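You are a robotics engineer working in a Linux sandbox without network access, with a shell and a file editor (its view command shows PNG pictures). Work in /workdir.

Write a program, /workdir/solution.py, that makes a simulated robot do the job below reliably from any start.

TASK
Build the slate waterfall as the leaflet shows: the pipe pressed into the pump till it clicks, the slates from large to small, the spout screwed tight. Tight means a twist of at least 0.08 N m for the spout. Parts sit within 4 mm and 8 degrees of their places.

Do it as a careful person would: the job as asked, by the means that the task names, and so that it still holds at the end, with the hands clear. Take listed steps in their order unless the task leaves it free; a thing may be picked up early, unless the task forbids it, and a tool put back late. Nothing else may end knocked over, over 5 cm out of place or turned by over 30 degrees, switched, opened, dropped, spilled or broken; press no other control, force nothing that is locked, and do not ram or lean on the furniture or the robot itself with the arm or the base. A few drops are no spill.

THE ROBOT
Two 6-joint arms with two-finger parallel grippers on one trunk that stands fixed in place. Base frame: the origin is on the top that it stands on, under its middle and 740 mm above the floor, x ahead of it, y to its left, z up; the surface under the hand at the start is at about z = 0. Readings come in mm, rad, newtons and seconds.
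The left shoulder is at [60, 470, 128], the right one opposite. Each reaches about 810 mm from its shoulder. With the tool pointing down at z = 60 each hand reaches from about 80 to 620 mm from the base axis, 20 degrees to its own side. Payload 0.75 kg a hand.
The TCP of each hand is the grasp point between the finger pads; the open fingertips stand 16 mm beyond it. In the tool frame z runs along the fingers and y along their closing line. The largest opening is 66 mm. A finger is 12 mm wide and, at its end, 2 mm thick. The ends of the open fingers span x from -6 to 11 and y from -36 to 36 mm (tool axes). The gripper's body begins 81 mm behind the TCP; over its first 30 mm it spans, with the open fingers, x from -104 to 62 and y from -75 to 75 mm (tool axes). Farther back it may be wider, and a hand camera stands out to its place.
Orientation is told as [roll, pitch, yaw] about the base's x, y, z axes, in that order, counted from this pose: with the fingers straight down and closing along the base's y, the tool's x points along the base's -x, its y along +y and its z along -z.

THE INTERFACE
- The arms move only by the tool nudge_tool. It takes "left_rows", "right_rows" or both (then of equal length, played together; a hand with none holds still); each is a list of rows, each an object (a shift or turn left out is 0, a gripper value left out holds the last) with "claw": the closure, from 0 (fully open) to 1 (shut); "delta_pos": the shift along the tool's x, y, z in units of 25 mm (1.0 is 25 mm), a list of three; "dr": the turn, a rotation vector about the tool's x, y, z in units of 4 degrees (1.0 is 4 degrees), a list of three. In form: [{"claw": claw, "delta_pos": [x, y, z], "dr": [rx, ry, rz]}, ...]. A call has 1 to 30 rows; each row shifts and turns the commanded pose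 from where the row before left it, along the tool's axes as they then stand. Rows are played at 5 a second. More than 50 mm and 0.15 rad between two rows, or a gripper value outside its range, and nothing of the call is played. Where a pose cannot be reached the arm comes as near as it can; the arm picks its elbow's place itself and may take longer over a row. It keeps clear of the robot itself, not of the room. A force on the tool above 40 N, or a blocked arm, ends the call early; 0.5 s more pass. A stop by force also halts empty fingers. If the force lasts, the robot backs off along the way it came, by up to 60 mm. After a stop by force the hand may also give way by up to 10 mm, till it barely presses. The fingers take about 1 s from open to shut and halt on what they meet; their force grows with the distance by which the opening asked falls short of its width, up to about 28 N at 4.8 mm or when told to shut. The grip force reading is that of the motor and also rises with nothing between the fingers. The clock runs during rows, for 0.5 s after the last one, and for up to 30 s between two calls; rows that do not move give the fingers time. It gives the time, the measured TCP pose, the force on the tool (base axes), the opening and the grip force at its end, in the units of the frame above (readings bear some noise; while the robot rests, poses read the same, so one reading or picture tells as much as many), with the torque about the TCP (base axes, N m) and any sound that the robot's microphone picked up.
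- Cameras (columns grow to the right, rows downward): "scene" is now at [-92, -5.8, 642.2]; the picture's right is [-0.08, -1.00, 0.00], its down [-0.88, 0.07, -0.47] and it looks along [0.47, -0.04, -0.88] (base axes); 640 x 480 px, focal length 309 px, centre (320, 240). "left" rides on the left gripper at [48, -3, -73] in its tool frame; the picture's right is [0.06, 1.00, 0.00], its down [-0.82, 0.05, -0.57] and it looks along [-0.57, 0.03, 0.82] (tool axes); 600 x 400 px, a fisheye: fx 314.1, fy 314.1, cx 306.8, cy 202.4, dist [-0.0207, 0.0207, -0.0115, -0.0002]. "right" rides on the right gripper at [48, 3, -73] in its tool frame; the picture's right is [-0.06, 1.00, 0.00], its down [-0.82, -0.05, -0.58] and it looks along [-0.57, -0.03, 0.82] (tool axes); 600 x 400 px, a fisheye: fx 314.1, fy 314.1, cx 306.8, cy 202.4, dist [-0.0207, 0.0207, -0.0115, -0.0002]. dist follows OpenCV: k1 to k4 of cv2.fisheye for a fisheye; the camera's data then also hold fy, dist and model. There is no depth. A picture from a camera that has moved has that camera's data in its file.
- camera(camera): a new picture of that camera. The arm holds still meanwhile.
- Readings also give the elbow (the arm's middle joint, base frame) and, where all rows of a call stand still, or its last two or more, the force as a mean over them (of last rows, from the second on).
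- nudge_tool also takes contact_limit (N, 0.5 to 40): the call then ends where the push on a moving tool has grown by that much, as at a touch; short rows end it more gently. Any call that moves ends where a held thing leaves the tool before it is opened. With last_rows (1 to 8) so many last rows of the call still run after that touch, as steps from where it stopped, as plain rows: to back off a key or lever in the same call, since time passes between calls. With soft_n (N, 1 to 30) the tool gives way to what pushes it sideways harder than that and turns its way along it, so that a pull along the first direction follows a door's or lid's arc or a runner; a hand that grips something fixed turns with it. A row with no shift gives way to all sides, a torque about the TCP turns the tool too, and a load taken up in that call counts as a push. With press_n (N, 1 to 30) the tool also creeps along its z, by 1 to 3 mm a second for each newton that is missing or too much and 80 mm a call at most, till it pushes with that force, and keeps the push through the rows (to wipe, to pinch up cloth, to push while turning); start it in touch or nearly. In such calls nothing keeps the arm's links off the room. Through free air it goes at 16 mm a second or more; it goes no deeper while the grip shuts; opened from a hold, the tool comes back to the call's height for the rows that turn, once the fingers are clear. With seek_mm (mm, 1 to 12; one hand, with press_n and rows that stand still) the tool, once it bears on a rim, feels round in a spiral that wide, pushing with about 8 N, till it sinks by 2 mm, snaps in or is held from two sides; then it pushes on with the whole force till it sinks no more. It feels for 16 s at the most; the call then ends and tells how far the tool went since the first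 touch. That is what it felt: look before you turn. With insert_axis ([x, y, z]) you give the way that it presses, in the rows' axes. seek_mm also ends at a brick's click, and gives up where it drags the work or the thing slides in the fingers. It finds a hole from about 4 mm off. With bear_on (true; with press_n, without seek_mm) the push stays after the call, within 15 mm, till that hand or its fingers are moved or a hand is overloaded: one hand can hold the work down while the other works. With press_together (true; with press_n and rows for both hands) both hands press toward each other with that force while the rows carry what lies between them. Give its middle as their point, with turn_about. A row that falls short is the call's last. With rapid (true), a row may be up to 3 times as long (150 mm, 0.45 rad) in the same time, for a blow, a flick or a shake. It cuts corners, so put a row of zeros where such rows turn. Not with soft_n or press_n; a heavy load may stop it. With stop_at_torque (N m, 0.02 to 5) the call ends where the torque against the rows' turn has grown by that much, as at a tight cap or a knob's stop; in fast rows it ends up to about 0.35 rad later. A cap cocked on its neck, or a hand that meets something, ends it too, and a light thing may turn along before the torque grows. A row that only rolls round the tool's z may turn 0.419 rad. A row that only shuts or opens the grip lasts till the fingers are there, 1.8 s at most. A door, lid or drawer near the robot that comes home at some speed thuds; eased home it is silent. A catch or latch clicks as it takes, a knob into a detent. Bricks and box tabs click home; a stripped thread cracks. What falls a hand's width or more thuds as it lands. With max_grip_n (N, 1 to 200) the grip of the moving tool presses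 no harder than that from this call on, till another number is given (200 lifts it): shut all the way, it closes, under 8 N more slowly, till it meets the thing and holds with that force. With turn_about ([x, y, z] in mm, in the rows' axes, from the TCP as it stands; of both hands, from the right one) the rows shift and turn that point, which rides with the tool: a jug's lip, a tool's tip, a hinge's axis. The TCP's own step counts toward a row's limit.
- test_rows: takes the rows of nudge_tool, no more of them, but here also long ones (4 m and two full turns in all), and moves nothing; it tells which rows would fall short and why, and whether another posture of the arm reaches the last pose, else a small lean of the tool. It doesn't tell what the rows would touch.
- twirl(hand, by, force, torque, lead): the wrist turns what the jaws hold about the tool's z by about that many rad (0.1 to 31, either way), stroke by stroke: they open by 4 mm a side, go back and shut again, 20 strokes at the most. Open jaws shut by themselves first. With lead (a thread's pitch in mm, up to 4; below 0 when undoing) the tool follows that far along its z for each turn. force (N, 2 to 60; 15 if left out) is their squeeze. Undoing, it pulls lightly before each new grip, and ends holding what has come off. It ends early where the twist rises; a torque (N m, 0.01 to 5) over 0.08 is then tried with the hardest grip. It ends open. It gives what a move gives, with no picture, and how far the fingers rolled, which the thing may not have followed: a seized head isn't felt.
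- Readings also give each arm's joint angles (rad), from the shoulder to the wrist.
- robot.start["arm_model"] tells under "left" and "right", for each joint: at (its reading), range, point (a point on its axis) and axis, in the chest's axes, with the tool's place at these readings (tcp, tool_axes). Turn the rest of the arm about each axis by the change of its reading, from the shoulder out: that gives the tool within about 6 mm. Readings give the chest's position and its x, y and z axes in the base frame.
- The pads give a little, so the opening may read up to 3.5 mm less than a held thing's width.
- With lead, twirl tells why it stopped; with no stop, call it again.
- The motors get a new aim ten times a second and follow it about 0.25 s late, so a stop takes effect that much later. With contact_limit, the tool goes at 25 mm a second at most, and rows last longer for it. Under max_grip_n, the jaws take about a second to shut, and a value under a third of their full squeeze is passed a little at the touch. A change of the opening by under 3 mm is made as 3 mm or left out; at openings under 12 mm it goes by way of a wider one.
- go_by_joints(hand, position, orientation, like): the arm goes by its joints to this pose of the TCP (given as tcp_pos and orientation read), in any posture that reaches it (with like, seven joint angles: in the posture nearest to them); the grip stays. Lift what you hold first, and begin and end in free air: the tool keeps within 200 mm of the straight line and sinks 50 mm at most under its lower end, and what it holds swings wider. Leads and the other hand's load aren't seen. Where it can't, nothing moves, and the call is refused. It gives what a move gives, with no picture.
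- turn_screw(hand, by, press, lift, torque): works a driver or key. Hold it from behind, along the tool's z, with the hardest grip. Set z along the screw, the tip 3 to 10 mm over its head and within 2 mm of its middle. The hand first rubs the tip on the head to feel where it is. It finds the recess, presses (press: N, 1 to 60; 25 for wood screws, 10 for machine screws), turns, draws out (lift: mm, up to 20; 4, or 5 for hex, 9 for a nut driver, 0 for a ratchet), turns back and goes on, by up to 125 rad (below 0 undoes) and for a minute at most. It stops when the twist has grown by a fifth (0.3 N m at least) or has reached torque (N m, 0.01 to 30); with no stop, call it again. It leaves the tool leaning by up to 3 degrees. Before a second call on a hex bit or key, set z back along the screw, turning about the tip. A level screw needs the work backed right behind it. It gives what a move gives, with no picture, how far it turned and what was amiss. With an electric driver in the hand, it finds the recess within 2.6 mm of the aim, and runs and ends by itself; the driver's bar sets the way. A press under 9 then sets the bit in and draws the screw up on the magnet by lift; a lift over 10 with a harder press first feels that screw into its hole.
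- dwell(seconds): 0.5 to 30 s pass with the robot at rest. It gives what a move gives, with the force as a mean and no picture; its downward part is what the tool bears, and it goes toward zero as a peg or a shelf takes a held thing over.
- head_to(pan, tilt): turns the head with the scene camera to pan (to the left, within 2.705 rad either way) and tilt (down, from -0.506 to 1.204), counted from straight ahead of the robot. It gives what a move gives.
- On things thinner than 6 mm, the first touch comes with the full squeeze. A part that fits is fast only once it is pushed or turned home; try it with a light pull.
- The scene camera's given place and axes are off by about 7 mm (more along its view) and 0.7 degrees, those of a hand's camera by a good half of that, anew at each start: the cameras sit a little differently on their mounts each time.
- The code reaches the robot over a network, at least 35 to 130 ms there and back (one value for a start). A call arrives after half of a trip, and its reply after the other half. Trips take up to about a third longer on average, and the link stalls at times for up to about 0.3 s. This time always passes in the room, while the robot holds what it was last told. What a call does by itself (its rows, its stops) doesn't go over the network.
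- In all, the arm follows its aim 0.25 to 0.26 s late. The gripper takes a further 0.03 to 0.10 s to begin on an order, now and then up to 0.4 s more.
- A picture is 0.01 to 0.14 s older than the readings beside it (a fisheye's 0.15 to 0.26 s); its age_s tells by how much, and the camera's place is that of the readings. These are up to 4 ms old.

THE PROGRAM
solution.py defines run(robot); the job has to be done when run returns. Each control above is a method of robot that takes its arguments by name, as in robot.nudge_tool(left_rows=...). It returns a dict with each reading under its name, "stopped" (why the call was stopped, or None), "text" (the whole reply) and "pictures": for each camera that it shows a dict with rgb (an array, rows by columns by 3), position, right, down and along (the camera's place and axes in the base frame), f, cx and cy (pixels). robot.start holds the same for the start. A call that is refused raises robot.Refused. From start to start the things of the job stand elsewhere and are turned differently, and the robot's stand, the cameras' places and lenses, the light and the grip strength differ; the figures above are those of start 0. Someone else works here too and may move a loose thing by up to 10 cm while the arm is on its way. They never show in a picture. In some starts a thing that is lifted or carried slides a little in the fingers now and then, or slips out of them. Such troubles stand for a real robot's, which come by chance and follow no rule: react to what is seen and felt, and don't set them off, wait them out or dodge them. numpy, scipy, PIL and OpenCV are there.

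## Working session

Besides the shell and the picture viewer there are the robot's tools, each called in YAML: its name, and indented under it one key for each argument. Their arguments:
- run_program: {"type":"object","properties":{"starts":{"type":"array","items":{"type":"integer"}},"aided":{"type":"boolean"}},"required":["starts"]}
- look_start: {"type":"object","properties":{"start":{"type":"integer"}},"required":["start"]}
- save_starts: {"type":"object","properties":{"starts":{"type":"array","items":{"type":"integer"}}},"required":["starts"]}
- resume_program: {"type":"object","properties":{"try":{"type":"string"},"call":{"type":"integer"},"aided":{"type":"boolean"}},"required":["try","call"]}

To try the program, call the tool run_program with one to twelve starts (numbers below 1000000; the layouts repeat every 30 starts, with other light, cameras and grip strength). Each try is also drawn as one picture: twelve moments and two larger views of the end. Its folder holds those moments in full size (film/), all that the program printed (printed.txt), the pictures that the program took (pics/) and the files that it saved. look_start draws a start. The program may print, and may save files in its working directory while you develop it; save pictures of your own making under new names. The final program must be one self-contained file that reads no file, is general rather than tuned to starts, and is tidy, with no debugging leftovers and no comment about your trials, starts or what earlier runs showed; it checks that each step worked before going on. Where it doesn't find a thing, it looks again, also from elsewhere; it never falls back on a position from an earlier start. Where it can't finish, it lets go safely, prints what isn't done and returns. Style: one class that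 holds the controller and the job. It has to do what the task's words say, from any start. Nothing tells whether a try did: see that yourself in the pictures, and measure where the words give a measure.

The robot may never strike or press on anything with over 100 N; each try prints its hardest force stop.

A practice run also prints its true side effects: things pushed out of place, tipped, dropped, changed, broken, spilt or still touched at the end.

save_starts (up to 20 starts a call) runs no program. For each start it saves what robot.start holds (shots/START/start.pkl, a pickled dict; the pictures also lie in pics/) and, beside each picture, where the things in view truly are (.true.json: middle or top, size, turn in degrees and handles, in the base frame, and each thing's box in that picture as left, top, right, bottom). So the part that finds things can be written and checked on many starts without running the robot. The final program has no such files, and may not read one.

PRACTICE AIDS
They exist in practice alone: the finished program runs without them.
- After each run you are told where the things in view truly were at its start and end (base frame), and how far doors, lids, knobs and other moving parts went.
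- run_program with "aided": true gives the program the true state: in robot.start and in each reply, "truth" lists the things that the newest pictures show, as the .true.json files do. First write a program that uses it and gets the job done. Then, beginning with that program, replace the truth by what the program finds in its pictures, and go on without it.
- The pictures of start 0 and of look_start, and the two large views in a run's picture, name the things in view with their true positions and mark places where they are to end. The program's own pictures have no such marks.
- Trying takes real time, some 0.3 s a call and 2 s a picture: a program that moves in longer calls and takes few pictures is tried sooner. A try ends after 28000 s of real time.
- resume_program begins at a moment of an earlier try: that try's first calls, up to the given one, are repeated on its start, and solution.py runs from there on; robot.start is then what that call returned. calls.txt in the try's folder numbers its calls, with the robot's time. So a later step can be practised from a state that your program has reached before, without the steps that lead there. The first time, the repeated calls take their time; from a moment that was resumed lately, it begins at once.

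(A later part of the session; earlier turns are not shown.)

```bash
cd /workdir; cat src/g_job.py | sed -n 720,990p
```

```text
            for rise in (5, 2):
                self.steer_held(hand, shifted(course(ledge + rise), offset))
            for depth, needed in ((2, 0.8), (4.5, 2.2), (7, 3.5)):
                self.steer_held(hand, shifted(course(ledge - depth), offset), free=False)
                height = self.held_pose(hand)[2, 3]
                if height < max(ledge - 3.5, step.rest + 1.5):
                    return True
                if height > ledge - needed:
                    break
            ledge = np.clip(height, step.entry - 2.5, step.entry + 2.5)
        return False

    def insert(self, hand, step, goal):
        """Takes the held part from just over its guide down till it bears on its seat. Tells whether it got there."""
        def course(height):
            pose = shifted(goal, (height - goal[2, 3]) * UP)
            return self.on_pipe(pose) if step.guide == "pipe" else pose

        def seated():
            pose = self.held_pose(hand)
            return step.place[2, 3] - 3 < pose[2, 3] < step.rest + 2.5 and tilt_of(pose) < 0.06

        if self.lower(hand, course, step.entry + np.array([24, 18, 13, 9, 6])) or not self.enter(hand, course, step):
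            return False
        heights = np.r_[np.arange(step.entry - 12, step.rest + 3, -5), step.rest + np.array([1, -2, -5, -8])]
        borne = self.lower(hand, course, heights[heights < self.held_pose(hand)[2, 3]])
        if not seated():
            self.check_hold(hand, SINKS)
        if step.kind == "deck" and not seated():
            self.wriggle(hand)
            self.check_hold(hand, SINKS)
        return borne and seated() or step.kind == "pipe" and self.clicked

    def wriggle(self, hand):
        """Presses the held part lightly down while it feels round for its seat."""
        arm = self.arms[hand]
        self.call("nudge_tool", **{f"{hand}_rows": [{}] * 3}, press_n=5, seek_mm=3,
                  insert_axis=(self.tool(hand)[:3, :3].T @ -UP).tolist())
        arm.aim = arm.q + lead(hand, arm.q)
        self.rezero(hand)

    def place(self, hand, step):
        """Sets the held part in its place and lets go of it."""
        arm, top = self.arms[hand], self.hover_height(step)
        goal = self.best_place(hand, step, arm.held.grip)[1]
        view = self.carry(hand, shifted(goal, (top - goal[2, 3]) * UP))
        for attempt in range(3):
            if self.held_pose(hand)[2, 3] > step.entry + 45 or attempt:
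                self.slide(hand, shifted(goal, (step.entry + 30 - goal[2, 3]) * UP) @ inverse(arm.held.pose))
                view = self.check_hold(hand)
            self.check_guide(hand, view, self.part(step.guide))
            goal = nearest_stance(step.kind, self.goal(step), goal)
            if self.insert(hand, step, goal):
                self.built.append(Record(kind=step.kind, pose=goal, step=step))
                self.sort_hints()
                self.let_go(hand, top)
                return
            self.rise(hand, step.entry + 30 - self.held_pose(hand)[2, 3])
            self.begin_steering(hand)
        raise RuntimeError(f"the {step.kind} doesn't go into its place")

    def put_down(self, hand, pose):
        """Sets the held part on the table, or the pipe into its stand, where it becomes a loose thing."""
        def course(height):
            return shifted(pose, height * UP)

        held = self.arms[hand].held
        self.carry(hand, course(TRAVEL_HEIGHT))
        self.slide(hand, course(60 if held.kind == "pipe" else 30) @ inverse(held.pose))
        if held.kind != "pipe":
            self.lower(hand, course, [20, 12, 6, 2, -1, -4, -7])
        elif self.insert(hand, INTO_STAND, pose):
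            self.stands = []
        else:
            raise RuntimeError("the pipe doesn't go back into its stand")
        there = self.held_pose(hand)
        if there[2, 3] > 12:
            raise RuntimeError(f"something is in the way of the {held.kind}")
        self.hints.append(Record(kind=held.kind, pose=upright(*there[:2, 3], 5 * (held.kind == "pipe"), yaw_of(there)), score=2.0))
        self.sort_hints()
        self.let_go(hand, TRAVEL_HEIGHT)

    def set_aside(self, hand):
        """Frees a hand of what it holds."""
        held = self.arms[hand].held
        if held.kind == "pipe":
            return self.put_down(hand, self.stands[0].pose)
        options = [self.best_pick(hand, there, held.grip) for spot in self.free_spots(held) for there in spot]
        cost, pose = min(options, key=lambda option: option[0] + self.random.uniform(), default=(math.inf, None))
        if cost == math.inf:
            raise RuntimeError(f"there is no room to put the {held.kind} down")
        self.put_down(hand, pose)

    # ------------------------------------------------------------ the pipe's click and the spout's thread

    def press_home(self, pipe):
        """Takes the pipe by its stud, so that the fingertips bear on its shoulder, and pushes, harder each time,
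        till it clicks."""
        top = pipe.pose[2, 3] + 60
        plan = self.plan_regrip(pipe, "stud", top)
        hand, arm = plan.hand, self.arms[plan.hand]
        self.approach(pipe, plan, top)
        self.shut(hand, plan.grip, "pipe")
        rest = arm.q
        for force in PUSHES:
            if not self.clicked:
                give = force * thrust(hand, rest, PAD)
                firm, slack = rest + lead(hand, rest, way_of(give)) + give, rest + lead(hand, rest)
                self.play(hand, [*np.linspace(arm.aim, firm, 6)[1:], firm, firm, firm, *np.linspace(firm, slack, 4)[1:]])
        self.set_opening(hand, plan.grip.opening)
        self.rise(hand, 60)

    def tighten(self, spout):
        """Twirls the spout, with the fingers as upright as the arm's reach allows, till the twist is reached."""
        top = spout.pose[2, 3] + 52
        plan = self.plan_regrip(spout, "spout", top)
        hand, arm = plan.hand, self.arms[plan.hand]
        grip = self.approach(spout, plan, top) @ plan.grip.pose
        outward = math.atan2(*(spout.pose[:3, 3] - SHOULDER[hand])[1::-1])
        poses = [make_pose(apply(spout.pose, 7 * UP), tool_axes(outward, lean)) @ upright(0, 0, -12) for lean in TWIRL_LEANS]
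        pose = next((pose for pose in poses if self.joints_for(hand, shifted(pose, 5 * UP)) is not None), None)
        if pose is None:
            raise RuntimeError("the spout is beyond the reach of upright fingers")
        self.slide(hand, shifted(pose, 4 * UP), 0.4)
        for rise in (2, 0, 0):
            self.steer(hand, shifted(pose, rise * UP), (0, 0, 12))
        for _ in range(4):
            reply = self.call("twirl", hand=hand, by=31, force=15, torque=TWIST, lead=PITCH)
            if reply["stopped"]:
                self.tight = True
                break
        arm.aim = arm.q + lead(hand, arm.q)
        self.rezero(hand)
        self.slide(hand, shifted(grip, 4 * UP), 0.4)
        self.rise(hand, 50)

    # ------------------------------------------------------------ the steps

    def fetch(self, step):
        """Takes the step's part in a hand that can place it, by way of a spot on the table if need be."""
        for _ in range(5):
            thing = self.find(step.kind)
            plan = self.plan_direct(thing, step)
            direct = plan is not None and plan.cost < 7
            if not direct:
                relay = self.plan_relay(thing, step)
                direct = plan is not None and (relay is None or plan.cost < relay.cost + 2)
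                plan = plan if direct else relay
            if plan is None:
                raise RuntimeError(f"no hand can take the {step.kind} to its place")
            if direct and self.sighted_by != plan.hand:
                self.inspect(plan.hand)
            if thing.view.hand != plan.hand and not self.confirm(plan.hand, thing):
                continue
            plan.start = self.best_pick(plan.hand, thing, plan.grip)[1]
            self.pick(thing, plan)
            if direct:
                return plan.hand
            self.put_down(plan.hand, plan.end)
        raise RuntimeError(f"the {step.kind} can't be brought to a hand")

    def review(self):
        """Inspects the part that was built in last, twice if need be. Tells what is amiss with it, or None."""
        thing = self.built[-1]
        for _ in range(2):
            self.inspect(self.sighted_by or self.nearer_hand(self.basin.pose[:3, 3]))
            miss = inverse(nearest_stance(thing.kind, self.goal(thing.step), thing.pose)) @ thing.pose
            proud = thing.step.rest - thing.step.place[2, 3] if thing.kind == "spout" and not self.tight else 0
            turned = abs(yaw_of(miss)) > 0.085 and not SHAPES[thing.kind].round
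            if thing.seen and norm(miss[:2, 3]) < 3.5 and miss[2, 3] < proud + 3 and not turned:
                return None
        return "sits off its place" if thing.seen else "isn't seen in its place"

    def complete(self, step):
        """Does what is left to do of a step."""
        if self.built[-1].step is not step:
            self.place(self.fetch(step), step)
        thing, fault = self.built[-1], self.review()
        if fault and thing.seen and step.kind not in ("pipe", "spout"):
            top = self.hover_height(step)
            plan = self.plan_regrip(thing, step.kind, max(top, thing.pose[2, 3] + 52),
                                    place=lambda hand, grip: self.best_place(hand, step, grip))
            self.pick(thing, plan, top)
            self.place(plan.hand, step)
            fault = self.review()
        if step.kind == "pipe" and not self.clicked:
            self.press_home(thing)
            if not self.clicked:
                raise RuntimeError("the pipe hasn't clicked")
            fault = self.review()
        if step.kind == "spout" and not self.tight:
            self.tighten(thing)
            if not self.tight:
                raise RuntimeError("the spout isn't tight")
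            fault = self.review()
        if fault:
            self.remarks.append(f"the {step.kind} {fault}")

    def recover(self):
        """Brings the hands up into free air and frees them. A part that has left the fingers is looked for below them."""
        self.refuted = []
        for hand, arm in self.arms.items():
            if arm.held and arm.opening < arm.held.width - 5:
                self.hints.append(Record(kind=arm.held.kind, pose=upright(*self.held_pose(hand)[:2, 3]), score=3.0))
                self.sort_hints()
                arm.held = None
            if not arm.parked:
                if arm.held is None:
                    self.set_opening(hand, arm.opening + 12)
                for _ in range(8):
                    if self.clearance(hand, arm.q, self.screens(None), self.balls(hand), CLUTTER_HEIGHT)[0] < 12:
                        self.rise(hand, 30)
                self.rezero(hand)
        if self.basin_lost:
            self.survey()
        for hand, arm in self.arms.items():
            if arm.held:
                self.set_aside(hand)
                self.sighted_by = None

    def persist(self, action, *arguments):
        """Does something, and after trouble tries again, a few times."""
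        self.setbacks = []
        for attempt in range(ATTEMPTS):
            try:
                if attempt:
                    self.recover()
                return action(*arguments)
            except RuntimeError:
                self.setbacks.append(self.plan)
                if attempt == ATTEMPTS - 1:
                    raise

    def begin(self):
        if self.basin_lost:
            self.survey()
        self.inspect(self.nearer_hand(self.basin.pose[:3, 3]))

    def withdraw(self):
        for hand in HANDS:
            self.park(hand)

    def build(self):
        """Does the leaflet's steps in their order, takes the hands clear and tells what isn't done."""
        left = list(STEPS)
        try:
            self.persist(self.begin)
            while left:
                self.persist(self.complete, left[0])
                left.pop(0)
        except RuntimeError as trouble:
            self.remarks.append(f"{trouble}; not done: {', '.join(step.kind for step in left)}")
        try:
            self.basin_lost = False
            if left:
                self.persist(self.recover)
            self.persist(self.withdraw)
        except RuntimeError as trouble:
            self.remarks.append(f"the hands aren't clear: {trouble}")
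        print("\n".join(self.remarks) or "The waterfall is built.")


def run(robot):
    Builder(robot).build()
```

```bash
cd /workdir; cat src/f_space.py src/c_parts.py; cat dev/exp7.py; cat dev/hook.py
```

```text
# ---------------------------------------------------------------- free space
# The arms are rows of balls (x, y, z, radius); everything else is a box, rounded by some radius.

FINGER_BALLS = np.array([(-3.5, 1, 14, 2), (3.5, 1, 14, 2), (0, 2, 6, 6), (0, 4, -6, 8), (0, 7, -22, 12),
                         (0, 10, -42, 17), (0, 12, -62, 22)], float)
HAND_BALLS = np.array([(1, y, -102, 25) for y in (-54, -27, 0, 27, 54)] +
                      [(51, 0, -78, 16), (38, 0, -100, 14), (-30, 0, -107, 25), (-56, 0, -116, 26), (-80, 0, -125, 28), (-48, 0, -145, 22),
                       (0, 0, -145, 34), (0, 0, -195, 38)], float)


def make_box(pose, size, rounding=0.0):
    """A box that stands on the origin of `pose`."""
    return np.r_[inverse(pose @ upright(0, 0, size[2] / 2))[:3].ravel(), np.array(size) / 2 - rounding, rounding]


def make_post(x, y, diameter, top, bottom=0.0):
    rounding = 0.3 * min(diameter, top - bottom)
    return make_box(upright(x, y, bottom), (diameter, diameter, top - bottom), rounding)


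def hand_balls(opening):
    finger = FINGER_BALLS + (0, opening / 2, 0, 0)
    return np.vstack([finger, finger * (1, -1, 1, 1), HAND_BALLS])


def arm_balls(hand, q, balls):
    """The balls of a whole arm (hand's `balls` first) for a stack of true joint vectors."""
    elbow, wrist, tcp, axes = chain(hand, np.atleast_2d(q))
    forearm = wrist[:, None] + (elbow - wrist)[:, None] * np.linspace(0.15, 1, 6)[:, None]
    centres = np.concatenate([tcp[:, None] + np.einsum("nij,kj->nki", axes, balls[:, :3]), forearm], 1)
    return centres, np.r_[balls[:, 3], [38] * 6]


def gaps(centres, radii, boxes):
    """For each ball, its distance from the nearest box."""
    least = np.full(centres.shape[:-1], 1e3)
    for box in boxes:
        frame = box[:12].reshape(3, 4)
        beyond = np.abs(centres @ frame[:, :3].T + frame[:, 3]) - box[12:15]
        least = np.minimum(least, norm(np.maximum(beyond, 0)) + np.minimum(beyond.max(-1), 0) - box[15])
    return least - radii


def screened(eye, points, boxes):
    """For each point, whether a box stands between it and the eye."""
    hidden = np.zeros(len(points), bool)
    for box in boxes:
        frame, half = box[:12].reshape(3, 4), box[12:15] + 0.8 * box[15] - 0.5
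        start = frame[:, :3] @ eye + frame[:, 3]
        way = (points - eye) @ frame[:, :3].T + 1e-9
        near, far = np.sort([(-half - start) / way, (half - start) / way], axis=0)
        hidden |= np.maximum(near.max(1), 0) < np.minimum(far.min(1), 1)
    return hidden


def boxes_of(thing, in_stand=False):
    kind, pose, size = thing.kind, thing.pose, SHAPES[thing.kind].size
    if kind == "basin":
        return [make_box(pose @ upright(x, y), (length, width, 56)) for side in (-1, 1)
                for x, y, length, width in ((107.5 * side, 0, 5, 160), (0, 77.5 * side, 220, 5))]
    if kind == "deck":
        return [make_box(pose, (208, 148, 6)), make_box(pose, (28, 28, 21), 7)]
    if kind == "leaflet":
        return [make_box(pose @ make_pose(rotation=turn(1, math.radians(30))) @ upright(75, 0), (150, 440, 310))]
    stand = [make_post(*pose[:2, 3], 60, 30)] if kind == "stand" or kind == "pipe" and in_stand else []
    rounding = min(size) * (0.45 if kind == "pipe" else 0.25) * SHAPES[kind].round
    return stand if kind == "stand" else [make_box(pose, size, rounding), *stand]


def balls_of(kind, pose):
    """Points all over a part, as balls without a radius."""
    size = np.array(SHAPES[kind].size, float)
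    steps = [np.linspace(0, side, int(side // 30) + 2) for side in size]
    points = np.stack(np.meshgrid(*steps), -1).reshape(-1, 3) - size * (0.5, 0.5, 0)
    return np.c_[apply(pose, points), np.zeros(len(points))]


FINGER_CORNERS = np.array([(-1, 0, 16), (8, 0, 16), (8, 2.5, 16), (-17, 3, -35), (29, 1, -52), (31, 28, -55),
                           (-22, 7, -81), (31, 40, -75)], float)
FIXTURES = [make_box(upright(0, 0), (96, 96, 50), 20), make_post(0, 0, 66, 90), make_post(-110, 0, 130, 720, 540),
            make_box(make_pose((0, 0, 65), turn(1, -0.23)), (46, 46, 560), 18), make_box(upright(820, 0), (200, 3000, 1500)),
            *(make_post(*SHOULDER[hand][:2], *size) for hand in HANDS for size in ((205, 20), (210, 150)))]


def hide_robot(view, arms):
    """Marks what the robot itself hides in a view."""
    hide(view, prism(circle(98, count=12), 0, 45), 1)
    cube = prism(rectangle(1.6, 1.6), -0.8, 0.8)
    for hand, arm in arms.items():
        hide(view, prism(circle(190, SHOULDER[hand][:2] - (12, 0), 8), 0, 15), 1)
        hide(view, prism(circle(120, SHOULDER[hand][:2], 8), 0, 100), 1)
        if hand != view.hand:
            q = arm.q + joint_errors(arm.q, arm.calibration)
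            (centres,), radii = arm_balls(hand, q, hand_balls(arm.opening))
            hide(view, np.vstack([end + 30 * cube for end in (SHOULDER[hand], chain(hand, q)[0])]))
            for centre, radius in zip(centres, radii):
                hide(view, centre + (radius + 5) * cube)
# ---------------------------------------------------------------- the kit
# A part's frame has its origin under its middle and x along its length.

def level(outline, z):
    return np.c_[outline, np.broadcast_to(z, len(outline))]


def make_shape(size, colour, patch, edges, profile=(), middle=None, tint=None, matt=True, shade=(-2, 2), details=(),
               leafy=False):
    """`colour` is the part's redness and blueness beside the table's, and `shade` the range of its brightness.
    `patch` holds points of that colour; the fringe round the part holds points that lack it.
    `details` are edges that show only from close by."""
    outline = circle(size[0] + 16, count=12) if profile else loop(rectangle(size[0] + 14, size[1] + 14), 0)[::4, :2]
    return Record(size=size, colours=np.float32(colour).reshape(-1, 2), shade=shade, patch=patch, edges=np.vstack(edges),
                  fringe=level(outline, patch[:, 2].mean()), profile=profile, round=bool(profile), matt=matt,
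                  middle=size[2] if middle is None else middle, tint=None if tint is None else np.array(tint),
                  details=details, leafy=leafy)


def frame_points(length, width, z):
    return loop(rectangle(length, width), z)[::3, :3]


def make_slate(length, width, colour):
    patch = level(np.vstack([oval(length * share, width * share)[::6] for share in (0.5, 0.8)]), 10)
    return make_shape((length, width, 10), colour, patch,
                      [loop(oval(length - 1.5, width - 1), 9.5, rough=0.8), hole(circle(13.6), 9.3)], shade=(-1.1, 0.6))


def make_pipe(lowest, middle, foot):
    """The pipe as it shows above the height `lowest`."""
    joints = np.linspace(lowest, 146, 5)
    return make_shape((12, 12, 158), (0.23, -0.53), level(np.zeros((12, 2)), np.linspace(65, 150, 12)),
                      [loop(circle(6.6), 157.8, rough=0.4), *foot], middle=middle, matt=False,
                      profile=[(5.85, low, 5.85, high) for low, high in zip(joints, joints[1:])] + [(3.8, 149, 3.8, 157)])


def make_leaflet():
    """Its origin is the middle of the sheet's foot; the sheet leans back toward x."""
    edges = loop(rectangle(303, 426) + (151.5, 0), 0, rough=2.5)
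    edges[:, :12] = (edges[:, :12].reshape(-1, 4, 3) @ LEAFLET_TILT.T * [[1], [1], [1], [0]]).reshape(-1, 12)
    patch, fringe = ((frame_points(303 + extra, 426 + extra, 0) + (151.5, 0, 0)) @ LEAFLET_TILT.T for extra in (-14, 40))
    shape = make_shape((100, 100, 263), (-0.18, 0.23), patch, [edges], middle=0, shade=(0.25, 2))
    shape.fringe = fringe
    return shape


LEAFLET_TILT = turn(1, math.radians(-60))
LEAFLET_CORNERS = np.array([(x, y, z) for x, z in ((8, 15), (152, 263), (152, 0)) for y in (-215, 215)])
SLATES = ("largest slate", "large slate", "middle slate", "small slate", "smallest slate")
SLATE_COLOURS = ((-0.26, 0.32), (-0.14, 0.34), (-0.28, 0.22), (-0.2, 0.26), (-0.24, 0.32))
CUP_HOLES = ((78, 46), (-78, -46))
DECK_DOTS = [(x, y) for x in range(-90, 91, 20) for y in range(-60, 61, 20)
             if norm(np.array([(0, 0), *CUP_HOLES]) - (x, y)).min() > 25]
SHAPES = {
    "leaflet": make_leaflet(),
    "basin": make_shape((220, 160, 56), (-0.7, 0.28), frame_points(205, 145, 50),
                        [box_edges(220, 160, 56), hole(rectangle(210, 150), 56)], tint=(-1, 0.6, 0.4)),
    "pump": make_shape((40, 32, 34), (-0.18, 0.23), frame_points(30, 22, 34),
                       [box_edges(40, 32, 34), hole(circle(13), 34)], shade=(-1.6, 0.3)),
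    "jacket": make_shape((58, 50, 26), (-0.76, 0.6), frame_points(50, 42, 26),
                         [box_edges(58, 50, 26), hole(rectangle(42, 34), 26)]),
    "pipe": make_pipe(30, 150, []),
    "held pipe": make_pipe(3, 43, [loop(circle(11.7), 2, -1)]),
    "built pipe": make_pipe(18, 0, []),
    "stand": make_shape((44, 44, 30), (-0.16, 0.14), frame_points(32, 32, 30), [box_edges(44, 44, 30)], matt=False),
    "deck": make_shape((208, 148, 21), (-0.16, 0.14), np.vstack([frame_points(90, 70, 6), frame_points(192, 132, 6)]),
                       [loop(rectangle(208, 148), 6), loop(circle(27.2), 21.2), hole(circle(13.3), 21.4),
                        *(hole(circle(35, centre), 6) for centre in CUP_HOLES)], middle=6, shade=(-0.4, 0.9),
                       details=[hole(circle(4, dot), 6)[::3] for dot in DECK_DOTS]),
    "cup": make_shape((38, 38, 66), (-0.58, -0.8), level(np.vstack([circle(10, count=6), circle(22, count=12)]), 52),
                      [loop(circle(38), 38), hole(circle(34.5), 38), loop(circle(28), 0, -1, rough=0.5)],
                      [(14, 0, 17, 25), (19, 29, 19, 37)], middle=37, matt=False, leafy=True),
    "spacer": make_shape((24, 24, 14), [(0.36, -0.22), (0.24, -0.45)], np.vstack([level(circle(19, count=8), z) for z in (8, 14)]),
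                         [loop(circle(23.8), 14), hole(circle(14.4), 14), loop(circle(24), 0, -1, rough=0.7)],
                         [(12, 0, 12, 14)]),
    "spout": make_shape((25, 25, 29), (0.14, -0.55), level(circle(16, count=12), 13),
                        [loop(circle(14), 29), hole(circle(7.5), 29), loop(circle(25), 11.5, rough=0.4),
                         loop(circle(25), 0, -1, rough=0.7)], [(12.5, 0, 12.5, 11.5)], middle=20, matt=False),
    **{name: make_slate(124 - 18 * rank, 56 - 4 * rank, SLATE_COLOURS[rank]) for rank, name in enumerate(SLATES)},
}


KIT = {"pump": 1, "jacket": 1, "pipe": 1, "deck": 1, "cup": 2, "spacer": 4, "spout": 1,
       **{name: 1 for name in SLATES}}


def make_step(kind, z, entry, guide, xy=(0, 0), yaw=0, proud=0.0):
    """A part's place in the basin's frame, the height at which it meets its guide, and that guide.
    The hand lowers it to `rest`; it sinks, or is pressed or screwed down, for the last `proud` mm."""
    return Record(kind=kind, place=upright(*xy, z, math.radians(yaw)), entry=entry, guide=guide, rest=z + proud)


PIPE_FOOT = 26
PIPE_SHOULDER = PIPE_FOOT + 148
PIPE_TOP = PIPE_FOOT + 158
STEPS = [make_step("pump", 6, 12, "basin"), make_step("jacket", 12, 40, "pump"),
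         make_step("pipe", PIPE_FOOT, 40, "pump", proud=1.2), make_step("deck", 46, PIPE_SHOULDER, "pipe"),
         *(make_step("cup", 23, 52, "deck", xy, proud=7) for xy in CUP_HOLES),
         *(step for rank, yaw in enumerate((0, 60, 120, 20)) for step in (
             make_step(SLATES[rank], 67 + 24 * rank, PIPE_SHOULDER, "pipe", yaw=yaw),
             make_step("spacer", 77 + 24 * rank, PIPE_SHOULDER, "pipe"))),
         make_step(SLATES[4], 163, PIPE_SHOULDER, "pipe", yaw=90), make_step("spout", 173, PIPE_TOP, "pipe", proud=7)]
INTO_STAND = make_step("pipe", 5, 30, "stand")


def make_hold(tip, depth, widths, squeeze=200, leans=(24, 30, 38, 18, 10, 0, -12, -24)):
    """How a part is gripped: the fingertips' height above its foot, how far up the pads its axis crosses
    them, its width for each heading of the hand (degrees from its length), the force, and the hand's leans."""
    return Record(tip=tip, depth=depth, widths=widths, squeeze=squeeze, leans=leans)


HOLDS = {"pump": make_hold(14, 9, {0: 32, 90: 40}), "jacket": make_hold(7, 9, {0: 50}, squeeze=9),
         "pipe": make_hold(31, 12, {0: 12}, leans=(41,)),
         "stud": make_hold(148.5, 4, {0: 8}, leans=(0, 10, 18, 26, 34, -12)),
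         "deck": make_hold(9, 6, {heading: 28 for heading in range(0, 180, 15)}, leans=(41,)),
         "cup": make_hold(22, 10.5, {0: 38}, squeeze=15), "spacer": make_hold(2.5, 6, {0: 24}),
         "spout": make_hold(1.5, 5, {0: 25}),
         **{name: make_hold(1.5, 4.5, {0: SHAPES[name].size[1]}) for name in SLATES}}


def make_grip(kind, heading, lean):
    """One way to hold a part; its pose is the tool's in the part's frame."""
    hold, slant = HOLDS[kind], math.radians(lean)
    axes = tool_axes(math.radians(heading), slant)
    height = hold.tip + hold.depth * math.cos(slant) + max(5.5 * math.sin(slant), -3.5 * math.sin(slant))
    return Record(pose=make_pose(height * UP - axes @ (2.5, 0, 16 - hold.depth), axes), lean=lean, squeeze=hold.squeeze,
                  width=hold.widths[heading], opening=min(hold.widths[heading] + 16, FULL_OPENING))


def stances(kind, pose):
    """The poses in which a part looks the same."""
    count = 24 if SHAPES[kind].round else 2
    return [pose @ upright(0, 0, 0, 2 * math.pi * k / count) for k in range(count)]


def nearest_stance(kind, pose, like):
    return min(stances(kind, pose), key=lambda stance: abs(wrap(yaw_of(stance) - yaw_of(like))))


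LEAN, HALF, GRIP, STEP = 0, 120, 8, 8
def truths():
    return " ".join("%s %s y%.0f" % (t["name"][:8], t["centre"], t["yaw"]) for t in LOG.truth if t["name"] in ("spout","riser pipe","smallest slate","small slate"))
def _run(robot):
    s = restore(robot, BLOB); s.review(); spout = s.built[-1]; print(pp(spout.pose), truths())
    top = spout.pose[2, 3] + 52
    plan = s.plan_regrip(spout, "spout", top); hand, arm = plan.hand, s.arms[plan.hand]
    s.approach(spout, plan, top)
    outward = math.atan2(*(spout.pose[:3, 3] - SHOULDER[hand])[1::-1]); xy = spout.pose[:2, 3]
    def at(a): return make_pose((*xy, 181.5), tool_axes(outward + math.radians(a), math.radians(LEAN))) @ upright(0, 0, -11)
    s.slide(hand, shifted(at(0), 4 * UP), 0.4)
    for r in (2, 0, 0): m = s.steer(hand, shifted(at(0), r * UP), (0, 0, 11))
    print("miss", m)
    def swing(a, b, step, **o):
        path = np.array([s.joints_for(hand, at(x)) for x in np.linspace(a, b, int(abs(b - a) / step) + 1)])
        aims = path[1:] + lead(hand, path[1:], way_of(np.diff(path, axis=0))) + arm.trim.mean(0)
        poses = [forward(hand, q) for q in [arm.aim, *aims]]
        rows = [{"delta_pos": (st[:3, 3] / 25).tolist(), "dr": (to_rotvec(st[:3, :3]) / math.radians(4)).tolist()} for st in (inverse(p) @ q for p, q in zip(poses, poses[1:]))]
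        for k in range(0, len(rows), 30):
            r = s.call("nudge_tool", **{hand + "_rows": rows[k:k + 30]}, **o)
            if r["stopped"]: arm.aim = arm.q; return r
        arm.aim = aims[-1]; return r
    def heading(): return math.degrees(wrap(yaw_of(s.tool(hand) @ make_pose(rotation=TOOL_DOWN)) - outward))
    stops = 0
    for k in range(14):
        r = swing(heading(), HALF, 7.5); m0 = r[hand + "_moment"]
        s.set_opening(hand, 0, max_grip_n=GRIP); w = arm.opening
        r = swing(HALF, -HALF, STEP * 0.999 - 0.5, stop_at_torque=0.1)
        print(k, "w%.1f" % w, "to %.0f" % heading(), r["stopped"] and r["stopped"][:70], r.get("heard"), m0[2], r[hand + "_moment"], arm.force, apply(s.tool(hand), (0, 0, 11)) - (*xy, 181.5))
        s.set_opening(hand, 36); s.picture(hand); print("    ", truths())
        stops += bool(r["stopped"])
        if stops >= 3: break
    swing(heading(), 0, 7.5); s.slide(hand, shifted(at(0) @ make_pose(rotation=turn(1, -0.3)), 50 * UP)); s.review(); print(pp(spout.pose), truths())


# ======== development hook (not part of the solution)
import pickle, traceback, time, functools
np.set_printoptions(precision=1, suppress=True, linewidth=200)
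LOG = Record(steps=[], fits=[], views=[], job=None, t=0, truth={}, depth=0, pics=0, calls=0, images={})
def pp(P): return "(%.1f %.1f %.1f y%.1f t%.1f)" % (*P[:3, 3], math.degrees(yaw_of(P)), math.degrees(tilt_of(P)))
LINES = []
def say(*a): LINES.append(" ".join(map(str, ("%4.0f" % LOG.t, *a))))
class Spy:
    def __init__(s, r): s.r = r; s.start = r.start; s.Refused = r.Refused
    def __getattr__(s, n):
        def f(**k):
            LOG.calls += 1
            try: r = getattr(s.r, n)(**k)
            except s.r.Refused as e: say("REFUSED", n, e); raise
            LOG.t = r.get("time_s", LOG.t)
            if n == "camera": LOG.pics += 1; LOG.last = r["pictures"][k["camera"]]; LOG.truth = r.get("truth", [])
            extra = [l for l in r["text"].splitlines() if l and not l.startswith(("time_s", "left_", "right_", "chest", "head pan", "Picture", "picture", "left joints", "right joints", "stopped in"))]
            if n in ("twirl",) or r.get("stopped") or "press_n" in k or any(w in r["text"] for w in ("heard", "short")): say("REPLY", n, r.get("stopped"), extra)
            return r
        return f
_mv = make_view
def make_view(p):
    v = _mv(p); v.index = LOG.pics; LOG.images[v.index] = cv2.imencode('.jpg', np.asarray(p['rgb']), [1, 97, cv2.IMWRITE_JPEG_SAMPLING_FACTOR, cv2.IMWRITE_JPEG_SAMPLING_FACTOR_444])[1]; return v
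_fit = fit
NAMES = {id(s): k for k, s in SHAPES.items()}
def fit(views, shape, pose, *a, **k):
    r = _fit(views, shape, pose, *a, **k)
    import sys
    who = sys._getframe(1).f_code.co_name
    if who not in ("detect", "stand_support") and (who != "sight_basin" or r.support > 0.75):
        LOG.fits.append(dict(who=who, kind=NAMES.get(id(shape), "?"), t=LOG.t, pose=r.pose, start=pose, support=r.support, seen=r.seen, tools={h: LOG.job.tool(h) for h in HANDS}, args=(a, k),
                             views=[(v.index, v.hand, v.pose.copy(), v.lens, m.uv.astype(np.float32), m.agree.astype(np.float16), np.packbits(v.free > 0.5)) for v, m in zip(views, r.matches)]))
        if who == "<genexpr>": who = "measure"
        if who in ("measure", "approach", "check_guide") or who in VERBOSE:
            d = inverse(pose) @ r.pose
            say("fit#%d" % (len(LOG.fits) - 1), who, NAMES.get(id(shape)), "sup %.2f seen %.2f n%d" % (r.support, r.seen, len(r.matches[-1].agree)), "moved", d[:3, 3], np.degrees(to_rotvec(d[:3, :3])),
                *(["rel", pp(inverse(LOG.job.basin.pose) @ r.pose)] if who == "measure" else []))
    return r
VERBOSE = ()
def trace(name, before=None, after=None):
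    f = getattr(Builder, name)
    def g(self, *a, **k):
        LOG.job = self
        if before: say(name, before(self, *a, **k))
        LOG.depth += 1
        try: r = f(self, *a, **k)
        except RuntimeError as e:
            if not getattr(e, "told", 0): e.told = 1; say("TROUBLE in", name, e)
            raise
        finally: LOG.depth -= 1
        if after: say(name, "->", after(self, r, *a, **k))
        return r
    setattr(Builder, name, g)
def tr(thing):
    T = [t for t in LOG.truth if norm(thing.pose[:2, 3] - t["centre"][:2]) < 20]
    return "".join(" true %s %s y%.0f" % (t["name"], t["centre"], t["yaw"]) for t in T[:1])
def plan_text(s, p, *a, **k): return p and "%s lean %d w %d cost %.1f from %s to %s" % (p.hand, p.grip.lean, p.grip.width, p.cost, pp(p.start), p.end is not None and pp(p.end))
trace("survey", None, lambda s, r: "leaflets " + str([l.pose[:2, 3] for l in s.leaflets]) + " " + " ".join("%s(%.0f,%.0f)%.2f" % (t.kind.split()[0], *t.pose[:2, 3], t.score) for t in s.loose))
trace("confirm", None, lambda s, r, h, t: "%s %s %s %s %.2f #%d" % (r, h, t.kind, pp(t.pose), t.score, len(LOG.fits) - 1) + tr(t))
trace("inspect", None, lambda s, r, h: h + " basin " + pp(s.basin.pose) + tr(s.basin))
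def checkpoint(s, name):
    d = {k: v for k, v in s.__dict__.items() if k not in ("robot", "overview")}
    class P(pickle.Pickler):
        def persistent_id(_, o):
            if isinstance(o, Record) and hasattr(o, "tones"): return "view"
            if isinstance(o, Record) and hasattr(o, "entry"): return "step%d" % [id(x) for x in STEPS].index(id(o))
    with open("ck_%s_%d.pkl" % (name, LOG.calls), "wb") as f: P(f).dump(d)
def restore(robot, blob):
    import io, base64, zlib
    class U(pickle.Unpickler):
        def persistent_load(_, p): return None if p == "view" else STEPS[int(p[4:])]
    s = Builder.__new__(Builder); s.__dict__.update(U(io.BytesIO(zlib.decompress(base64.b64decode(blob)))).load()); s.robot = robot; s.overview = None; LOG.job = s
    return s
_comp = Builder.complete
def complete(s, st):
    if LOG.t > TMAX: raise SystemError("too long")
    if not s.setbacks: checkpoint(s, "%02d" % [id(x) for x in STEPS].index(id(st)))
    say("install ======== " + st.kind); return _comp(s, st)
Builder.complete = complete
TMAX = 4500
_tight = Builder.tighten
def tighten(s, t):
    checkpoint(s, "tight"); return _tight(s, t)
Builder.tighten = tighten
_rec = Builder.recover
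def recover(s):
    LOG.rec = getattr(LOG, "rec", 0) + 1
    if LOG.rec > MAXREC: raise SystemError("too many recoveries")
    return _rec(s)
MAXREC = 8
Builder.recover = recover
trace("plan_direct", None, None) ; trace("plan_relay", None, plan_text)
trace("pick", lambda s, t, p, *a: t.kind + " " + plan_text(s, p), lambda s, r, t, p, *a: "width %.1f" % s.arms[p.hand].opening)
trace("complete"); trace("begin"); trace("plan_regrip", None, plan_text); trace("review", None, lambda s, r: r and "FAULT " + r); trace("tighten", None, lambda s, r, t: s.tight)
trace("press_home", None, lambda s, r, h: s.clicked); trace("put_down", lambda s, h, p: pp(p)); trace("place", lambda s, h, st: h); trace("recover", lambda s: ""); trace("fetch")
_steer = Builder.steer
STEPLOG = []
def steer(s, h, pose, point=(0, 0, 0), *aa, **k):
    a = s.arms[h]; rec = dict(t=LOG.t, hand=h, aim0=a.aim.copy(), q0=a.q.copy(), wanted=s.joints_for(h, pose), held=a.held and a.held.kind, trim=a.trim.copy())
    r = _steer(s, h, pose, point, *aa, **k); rec.update(aim=a.aim.copy(), q=a.q.copy(), miss=r, force=a.force); LOG.steps.append(rec); STEPLOG.append("%.0f:%.1f,%.1f,%.1f|%.0f" % (apply(pose, point)[2], *r, s.arms[h].force[2])); return r
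Builder.steer = steer
def flush(s, r, *a, **k):
    t = " ".join(STEPLOG if len(STEPLOG) < 14 else STEPLOG[2:9] + [".."] + STEPLOG[-5:]); STEPLOG.clear(); return ("CONTACT " if r else "") + t
trace("lower", None, flush); trace("wriggle", None, lambda s, r, h: pp(s.held_pose(h)))
def _enter_text(s, r, *a):
    t = "%s after %d steps: " % (r, len(STEPLOG)) + " ".join(STEPLOG[-14:]); STEPLOG.clear(); return t
trace("enter", None, _enter_text)
trace("insert", None, lambda s, r, h, st, g: "%s rel %s" % (r, pp(inverse(g) @ s.held_pose(h))))
def _hold_text(s, r, h, *a):
    d = inverse(LOG.before) @ s.arms[h].held.pose
    return "#%d sup %.2f moved %s %s at %s w%.1f" % (len(LOG.fits) - 1, s.arms[h].held.support or 0, d[:3, 3], np.degrees(to_rotvec(d[:3, :3])), pp(s.held_pose(h)), s.arms[h].opening)
_ch = Builder.check_hold
def check_hold(s, h, *a):
    LOG.before = s.arms[h].held.pose; return _ch(s, h, *a)
Builder.check_hold = check_hold
trace("check_hold", None, _hold_text)
_so = Builder.set_opening
def set_opening(s, h, w, **k):
    if STEPLOG: say("steps", flush(s, None))
    return _so(s, h, w, **k)
Builder.set_opening = set_opening
_adjust = adjust
def adjust(S, c):
    r = _adjust(S, c); LOG.rms = r; return r
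_cal = Builder.calibrate
def calibrate(s, h):
    had = bool(s.arms[h].sightings); _cal(s, h)
    if not had: say("calibrated", h, np.round(LOG.rms, 2).tolist(), np.degrees(s.arms[h].calibration[:6]), s.arms[h].calibration[6:9])
Builder.calibrate = calibrate
_run = run
def run(robot):
    t0 = time.process_time()
    try: _run(Spy(robot))
    except Exception as e: print(repr(e) if isinstance(e, (RuntimeError, SystemError)) else traceback.format_exc()[-700:])
    pickle.dump((LOG.fits, LOG.images), open("fits.pkl", "wb")); pickle.dump(LOG.steps, open("steps.pkl", "wb")); open("log.txt", "w").write("\n".join(LINES) + "\n"); print("END t=%.0f cpu=%.0f pics=%d" % (LOG.t, time.process_time() - t0, LOG.pics))
```

```bash
cd /workdir; cat src/a_math.py; cat src/e_adjust.py
```

```text
"""Builds the slate waterfall: pump, jacket, pipe, deck, cups, slates with spacers, spout."""
import itertools
import math
from types import SimpleNamespace as Record

import cv2
import numpy as np
from scipy.spatial.transform import Rotation

# ---------------------------------------------------------------- poses and the arms' kinematics
# Lengths are in mm, angles in rad. A pose is a 4 x 4 matrix. Joint vectors leave out the
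# dummy joint and count about the same axes on both arms.

HANDS = ("left", "right")
OTHER = {"left": "right", "right": "left"}
UP = np.array([0.0, 0.0, 1.0])
TOOL_DOWN = np.diag([-1.0, 1.0, -1.0])
SHOULDER = {"left": np.array([60.0, 470.0, 128.0]), "right": np.array([60.0, -470.0, 128.0])}
JOINT_SIGN = {"left": np.array([-1, 1, 1, -1, 1, -1]), "right": np.ones(6)}
JOINT_LOW = np.array([-3.054, -1.815, 0.30, -3.054, -1.832, -3.054])
JOINT_HIGH = np.array([3.054, 1.221, 3.106, 3.054, 2.199, 3.054])
JOINT_STIFFNESS = np.array([300.0, 300.0, 300.0, 80.0, 80.0, 80.0])
UPPER_ARM = np.array([59.5, 0.0, 300.0])
FOREARM = 300.0
HAND_LENGTH = 199.8
FULL_OPENING = 66.0


def turn(axis, angle):
    """Rotation matrix about a base axis (0, 1, 2); an array of angles gives a stack of them."""
    angle = np.asarray(angle, float)
    out = np.zeros(angle.shape + (3, 3))
    i, j = (axis + 1) % 3, (axis + 2) % 3
    out[..., axis, axis] = 1
    out[..., i, i] = out[..., j, j] = np.cos(angle)
    out[..., j, i] = np.sin(angle)
    out[..., i, j] = -out[..., j, i]
    return out


def from_rotvec(vector):
    return Rotation.from_rotvec(vector).as_matrix()


def to_rotvec(matrix):
    return Rotation.from_matrix(matrix).as_rotvec()


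def wrap(angle, period=2 * math.pi):
    return (angle + period / 2) % period - period / 2


def norm(vectors):
    return np.linalg.norm(vectors, axis=-1)


def make_pose(position=(0, 0, 0), rotation=np.eye(3)):
    pose = np.eye(4)
    pose[:3, :3], pose[:3, 3] = rotation, position
    return pose


def upright(x, y, z=0.0, yaw=0.0):
    return make_pose((x, y, z), turn(2, yaw))


def inverse(pose):
    return make_pose(-pose[:3, :3].T @ pose[:3, 3], pose[:3, :3].T)


def apply(pose, points):
    return np.asarray(points, float) @ pose[:3, :3].T + pose[:3, 3]


def shifted(pose, step):
    return make_pose(pose[:3, 3] + step, pose[:3, :3])


def yaw_of(pose):
    return math.atan2(pose[1, 0], pose[0, 0])


def tilt_of(pose):
    return math.acos(min(1.0, abs(pose[2, 2])))


def tool_axes(heading, lean=0.0, roll=0.0):
    """Fingers down, the camera looking toward `heading`; `lean` swings the fingertips that way."""
    return turn(2, heading) @ turn(1, -lean) @ turn(0, roll) @ TOOL_DOWN


def facing(direction):
    """Axes whose z points along `direction`."""
    return turn(2, math.atan2(direction[1], direction[0])) @ turn(1, math.atan2(norm(direction[:2]), direction[2]))


def chain(hand, q):
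    """Elbow, wrist, TCP and tool axes for joint angles q (one vector or a stack)."""
    q = np.asarray(q, float)
    upper = turn(2, q[..., 0]) @ turn(1, q[..., 1])
    fore = upper @ turn(1, q[..., 2])
    axes = fore @ turn(2, q[..., 3]) @ turn(1, q[..., 4]) @ turn(2, q[..., 5])
    elbow = SHOULDER[hand] + upper @ UPPER_ARM
    wrist = elbow + FOREARM * fore[..., 2]
    return elbow, wrist, wrist + HAND_LENGTH * axes[..., 2], axes


def forward(hand, q):
    return make_pose(*chain(hand, q)[2:])


def backward(hand, pose, flipped=False):
    """Joint angles with the elbow up that give this pose, or None beyond the reach."""
    wrist = pose[:3, 3] - HAND_LENGTH * pose[:3, 2] - SHOULDER[hand]
    upper, span = norm(UPPER_ARM), norm(wrist)
    if not 40 < span < upper + FOREARM:
        return None
    slope = math.atan2(norm(wrist[:2]), wrist[2])
    shoulder = slope - math.acos((upper ** 2 + span ** 2 - FOREARM ** 2) / (2 * upper * span))
    shoulder -= math.atan2(UPPER_ARM[0], UPPER_ARM[2])
    fore = slope + math.acos((FOREARM ** 2 + span ** 2 - upper ** 2) / (2 * FOREARM * span))
    waist = math.atan2(wrist[1], wrist[0])
    rest = (turn(2, waist) @ turn(1, fore)).T @ pose[:3, :3]
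    roll, bend = math.atan2(rest[1, 2], rest[0, 2]), math.acos(np.clip(rest[2, 2], -1, 1))
    spin = math.atan2(rest[2, 1], -rest[2, 0])
    if flipped:
        roll, bend, spin = wrap(roll + math.pi), -bend, wrap(spin + math.pi)
    return np.array([waist, shoulder, fore - shoulder, roll, bend, spin])


def lead(hand, q, way=0.0):
    """How far the commands have to lead the joints, against the arm's weight and against the friction
    of joints that are to move forward (`way` 1) or backward (-1)."""
    elbow, wrist = (((point - SHOULDER[hand]) * turn(2, q[..., 0])[..., 0]).sum(-1) for point in chain(hand, q)[:2])
    weight, friction = np.zeros_like(q), np.zeros_like(q) + (5.7, 0, 8, 2.5, 2.6, 4)
    weight[..., 1], weight[..., 2], friction[..., 1] = (110 - wrist) / 19, (elbow - wrist) / 30, np.abs(wrist) / 39
    return (weight + friction * way) / 1000


def leverage(hand, q, point):
    """How far a point of the tool moves with each joint (3 x 6, mm/rad)."""
    tcp, axes = chain(hand, np.vstack([q, q + 1e-5 * np.eye(6)]))[2:]
    places = tcp + axes @ point
    return (places[1:] - places[0]).T / 1e-5


def thrust(hand, q, point):
    """How far the commands have to lead the joints for each newton with which a point of the tool pushes down."""
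    return -leverage(hand, q, point)[2] / 1000 / JOINT_STIFFNESS


def way_of(change):
    return np.clip(change / 1.2e-3, -1, 1)


# An arm's calibration: joint offsets, the camera's shift and turn on its mount, the base's shift
# and tilt, and the sag of shoulder and elbow at full stretch. These are their expected sizes.
CALIBRATION_SPREAD = np.r_[np.radians([1.0, 0.6, 0.6, 2.5, 2.0, 2.5]), [3.5] * 3, np.radians([0.4] * 3),
                           [2.5, 2.5, 1.5], np.radians([0.12, 0.12]), np.radians([0.3, 0.3])]


def joint_errors(q, calibration):
    errors = np.zeros_like(q) + calibration[:6]
    fore = np.sin(q[..., 1] + q[..., 2])
    errors[..., 1] += calibration[17] * (np.sin(q[..., 1] + 0.2) + fore) / 2
    errors[..., 2] += calibration[18] * fore
    return errors


def base_error(hand, calibration):
    tilt = turn(0, calibration[15]) @ turn(1, calibration[16])
    return make_pose(SHOULDER[hand] - tilt @ SHOULDER[hand] + calibration[12:15], tilt)


def true_tool(hand, q, calibration):
    """Where the TCP and the tool axes truly are when the motors read q."""
    base = base_error(hand, calibration)
    tcp, axes = chain(hand, q + joint_errors(q, calibration))[2:]
    return apply(base, tcp), base[:3, :3] @ axes


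def true_mount(mount, calibration):
    return make_pose(mount[:3, 3] + calibration[6:9], from_rotvec(calibration[9:12]) @ mount[:3, :3])


# ---------------------------------------------------------------- cameras

def project(lens, points):
    """Pixels of points given in the camera's frame."""
    x, y, z = np.moveaxis(points, -1, 0)
    if lens.dist is None:
        scale = 1 / np.maximum(z, 1e-3)
    else:
        radius = np.hypot(x, y) + 1e-9
        angle = np.minimum(np.arctan2(radius, z), 1.45)
        scale = angle * np.polyval(np.r_[lens.dist[::-1], 1], angle ** 2) / radius
    return np.stack([lens.cx + lens.fx * scale * x, lens.cy + lens.fy * scale * y], -1)


def pixels(view, points):
    return project(view.lens, (np.asarray(points, float) - view.pose[:3, 3]) @ view.pose[:3, :3])


def sample(image, uv):
    """Interpolated values of an image at pixels uv (any shape), zero outside of it."""
    flat = np.asarray(uv, np.float32).reshape(-1, 2)
    padded = np.zeros((-(-max(len(flat), 1) // 512) * 512, 2), np.float32)
    padded[:len(flat)] = flat
    values = cv2.remap(image, padded.reshape(-1, 512, 2), None, cv2.INTER_LINEAR)
    return values.reshape((-1,) + image.shape[2:])[:len(flat)].reshape(uv.shape[:-1] + image.shape[2:])


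def blur(image, sigma):
    return cv2.GaussianBlur(image, (0, 0), sigma)


def tones(rgb):
    """Log brightness, redness and blueness."""
    red, green, blue = np.moveaxis(np.log(rgb.astype(np.float32) + 12), -1, 0)
    return np.stack([(red + green + blue) / 3, red - green, blue - green], -1)


def make_view(picture):
    lens = Record(fx=picture["f"], fy=picture.get("fy", picture["f"]), cx=picture["cx"], cy=picture["cy"],
                  dist=np.array(picture["dist"]) if picture.get("dist") is not None else None)
    axes = from_rotvec(to_rotvec(np.array([picture["right"], picture["down"], picture["along"]]).T))
    rgb = blur(np.asarray(picture["rgb"], np.float32), 0.7)
    free = np.zeros(rgb.shape[:2], np.float32)
    free[3:-3, 3:-3] = 1
    if lens.dist is not None:
        rows, columns = np.indices(free.shape)
        free[np.hypot(columns - lens.cx, rows - lens.cy) > 1.02 * lens.fx] = 0
    return Record(lens=lens, pose=make_pose(picture["position"], axes), rgb=rgb, tones=tones(rgb), free=free,
                  hand=None, q=None, fields={})


# ---------------------------------------------------------------- calibration from the hands' pictures
# A site is a place where a thing has stood still (x, y, z, yaw). A sighting holds the edges of the
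# thing as one hand saw them there. Sites and both arms' calibrations are solved for together.

def make_site(pose, doubt=15.0):
    place = np.r_[pose[:2, 3], 0, yaw_of(pose)]
    return Record(place=place, prior=place.copy(), spread=np.array([doubt, doubt, 0.2, doubt / 100]))


def make_sighting(match, site, worth=12):
    """`worth` is the number of independent half-pixel measurements that all of its edges count for."""
    good = np.flatnonzero(match.agree > 0)
    good = good[::len(good) // 60 + 1]
    view = match.view
    return Record(hand=view.hand, q=view.q, mount=view.mount, lens=view.lens, site=site, points=match.points[good],
                  uv=match.uv[good], normals=match.normals[good],
                  weight=match.agree[good] * worth / max(match.agree[good].sum(), worth) / 0.5 ** 2)


def adjust(sightings, calibration):
    """Updates the calibration of one hand, and the sites that it saw, in place."""
    hand, lens, mount = sightings[0].hand, sightings[0].lens, sightings[0].mount
    sites = list({id(s.site): s.site for s in sightings}.values())
    counts = [len(s.uv) for s in sightings]
    row_view = np.repeat(np.arange(len(sightings)), counts)
    row_site = np.repeat([[id(site) for site in sites].index(id(s.site)) for s in sightings], counts)
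    q = np.array([s.q for s in sightings])
    points, uv, normals, weight = (np.concatenate([getattr(s, key) for s in sightings])
                                   for key in ("points", "uv", "normals", "weight"))
    prior, spread = (np.array([getattr(site, key) for site in sites]) for key in ("prior", "spread"))
    size = len(CALIBRATION_SPREAD)

    def misfit(arm, places):
        tcp, axes = true_tool(hand, q, arm * CALIBRATION_SPREAD)
        place = prior + places * spread
        world = np.einsum("nij,nj->ni", turn(2, place[:, 3])[row_site], points) + place[row_site, :3]
        local = np.einsum("nji,nj->ni", axes[row_view], world - tcp[row_view])
        seen = project(lens, apply(inverse(true_mount(mount, arm * CALIBRATION_SPREAD)), local))
        return ((seen - uv) * normals).sum(1)

    arm, places = calibration / CALIBRATION_SPREAD, (np.array([site.place for site in sites]) - prior) / spread
    for width in (20, 4, 1.5, 1.0):
        errors = misfit(arm, places)
        slopes = np.zeros((len(errors), size + places.size))
        for k, axis in enumerate(np.eye(size)):
            slopes[:, k] = (misfit(arm + 1e-3 * axis, places) - errors) * 1e3
        for k, axis in enumerate(np.eye(4)):
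            slopes[np.arange(len(errors)), size + 4 * row_site + k] = (misfit(arm, places + 1e-3 * axis) - errors) * 1e3
        weights = weight / (1 + (errors / width) ** 2)
        normal = slopes.T @ (slopes * weights[:, None]) + np.eye(slopes.shape[1])
        step = -np.linalg.solve(normal, slopes.T @ (weights * errors) + np.r_[arm, places.ravel()])
        arm, places = arm + step[:size], places + step[size:].reshape(-1, 4)
    calibration[:] = arm * CALIBRATION_SPREAD
    for site, place in zip(sites, prior + places * spread):
        site.place = place
    errors = np.split(misfit(arm, places), np.cumsum(counts)[:-1])
    return [math.sqrt(np.mean(part ** 2)) for part in errors]
```

```bash
cd /workdir; ls runs/043_start81 runs/042_start81 | head -70; cat runs/043_start81/printed.txt; cat mkexp; cat build.sh; cat st; cat lg
```

```text
runs/042_start81:
calls.txt
ck_00_67.pkl
ck_01_116.pkl
ck_02_170.pkl
ck_03_254.pkl
ck_04_323.pkl
ck_05_447.pkl
ck_06_507.pkl
ck_07_570.pkl
ck_08_634.pkl
ck_09_696.pkl
ck_10_757.pkl
ck_11_820.pkl
ck_12_882.pkl
ck_13_932.pkl
ck_14_985.pkl
ck_15_1032.pkl
ck_tight_1098.pkl
ck_tight_1132.pkl
ck_tight_1166.pkl
film
film.png
fits.pkl
log.txt
pics
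printed.txt
solution.py
steps.pkl

runs/043_start81:
calls.txt
film
film.png
fits.pkl
log.txt
pics
printed.txt
solution.py
steps.pkl
(269.8 31.3 180.2 y56.9 t0.2) small sl [271.0, 36.0, 144.0] y109 smallest [271.0, 37.0, 168.0] y-1 riser pi [271.0, 37.0, 105.0] y54
miss [-0.1 -0.4 -0.9]
0 w24.3 to -120 None None -0.05 [-0.08, 0.03, 0.05] [ 0.6 -1.5 -0.4] [ 0.6 -0.4 -0.5]
     small sl [271.0, 36.0, 144.0] y109 smallest [271.0, 36.0, 168.0] y0 riser pi [271.0, 37.0, 105.0] y52
1 w24.3 to -120 None None -0.07 [-0.04, 0.0, 0.06] [-0.4  0.2 -0.1] [ 0.6 -0.   0. ]
     small sl [271.0, 36.0, 144.0] y109 smallest [271.0, 36.0, 168.0] y0 riser pi [271.0, 37.0, 105.0] y52
2 w24.3 to -120 None None -0.05 [0.03, -0.08, 0.05] [ 0.8 -2.4  0.4] [ 0.9 -0.6  0.4]
     small sl [271.0, 36.0, 144.0] y109 smallest [271.0, 36.0, 168.0] y0 riser pi [272.0, 37.0, 105.0] y52
3 w24.0 to -120 None None -0.03 [0.03, 0.05, 0.07] [0.1 0.4 0.2] [0.5 0.1 1.2]
     small sl [271.0, 36.0, 144.0] y109 smallest [271.0, 36.0, 168.0] y0 riser pi [272.0, 37.0, 105.0] y52
4 w24.6 to -120 None None -0.05 [0.1, -0.08, 0.08] [ 2.  -3.2  1.3] [ 1.  -0.5  0.7]
     small sl [271.0, 36.0, 144.0] y109 smallest [271.0, 36.0, 168.0] y0 riser pi [272.0, 37.0, 105.0] y52
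5 w24.3 to -120 None None -0.04 [-0.01, -0.06, 0.16] [-0.6  2.2 -0.3] [ 0.  -0.1  1.6]
     small sl [271.0, 36.0, 144.0] y109 smallest [271.0, 36.0, 168.0] y0 riser pi [272.0, 37.0, 105.0] y52
6 w24.3 to 4 stopped in row 16 (left hand): the held thing left the tool; the comma None -0.04 [-0.06, 0.02, -0.08] [-1.6  1.9  1.8] [-2.7  6.6  3.3]
     small sl [275.0, 33.0, 144.0] y109 smallest [276.0, 33.0, 168.0] y0 riser pi [274.0, 35.0, 106.0] y54
RuntimeError('the robot refused nudge_tool: row 1 steps farther than a row can; nothing moved')
END t=1620 cpu=1 pics=10
#!/bin/bash
# mkexp checkpoint.pkl exp.py
cd /workdir; cat src/[a-z]_*.py dev/hook.py > solution.py
python3 -c "import sys,zlib,base64; print('BLOB=%r' % base64.b64encode(zlib.compress(open('$1','rb').read())).decode())" >> solution.py
cat dev/$2 >> solution.py; python3 -c "import solution"; echo $1
#!/bin/bash
cd /workdir; cat src/[a-z]_*.py > solution.py; [ "$1" = final ] || cat dev/hook.py >> solution.py; python3 -c "import solution"
#!/bin/bash
# st run...: short story of each run
for r in "$@"; do echo "## $(ls -d /workdir/runs/$r* | xargs basename) $(tail -2 /workdir/runs/$r*/printed.txt | tr '\n' ' ' | cut -c1-200)"
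grep -E "TROUBLE|REPLY|REFUSED|SKIPPED|confirm -> False|insert -> False|enter -> False|put_down|FAULT" /workdir/runs/$r*/log.txt | sed 's/; the commanded pose is now the measured one//; s/nudge_tool//' | cut -c1-${W:-170}
grep "install ==" /workdir/runs/$r*/log.txt | awk '{printf "%s:%s ", $4, $1}'; echo; done
#!/bin/bash
# lg run [pattern]
grep -E "${2:-.}" /workdir/runs/$1*/log.txt | cut -c1-${W:-330}
```

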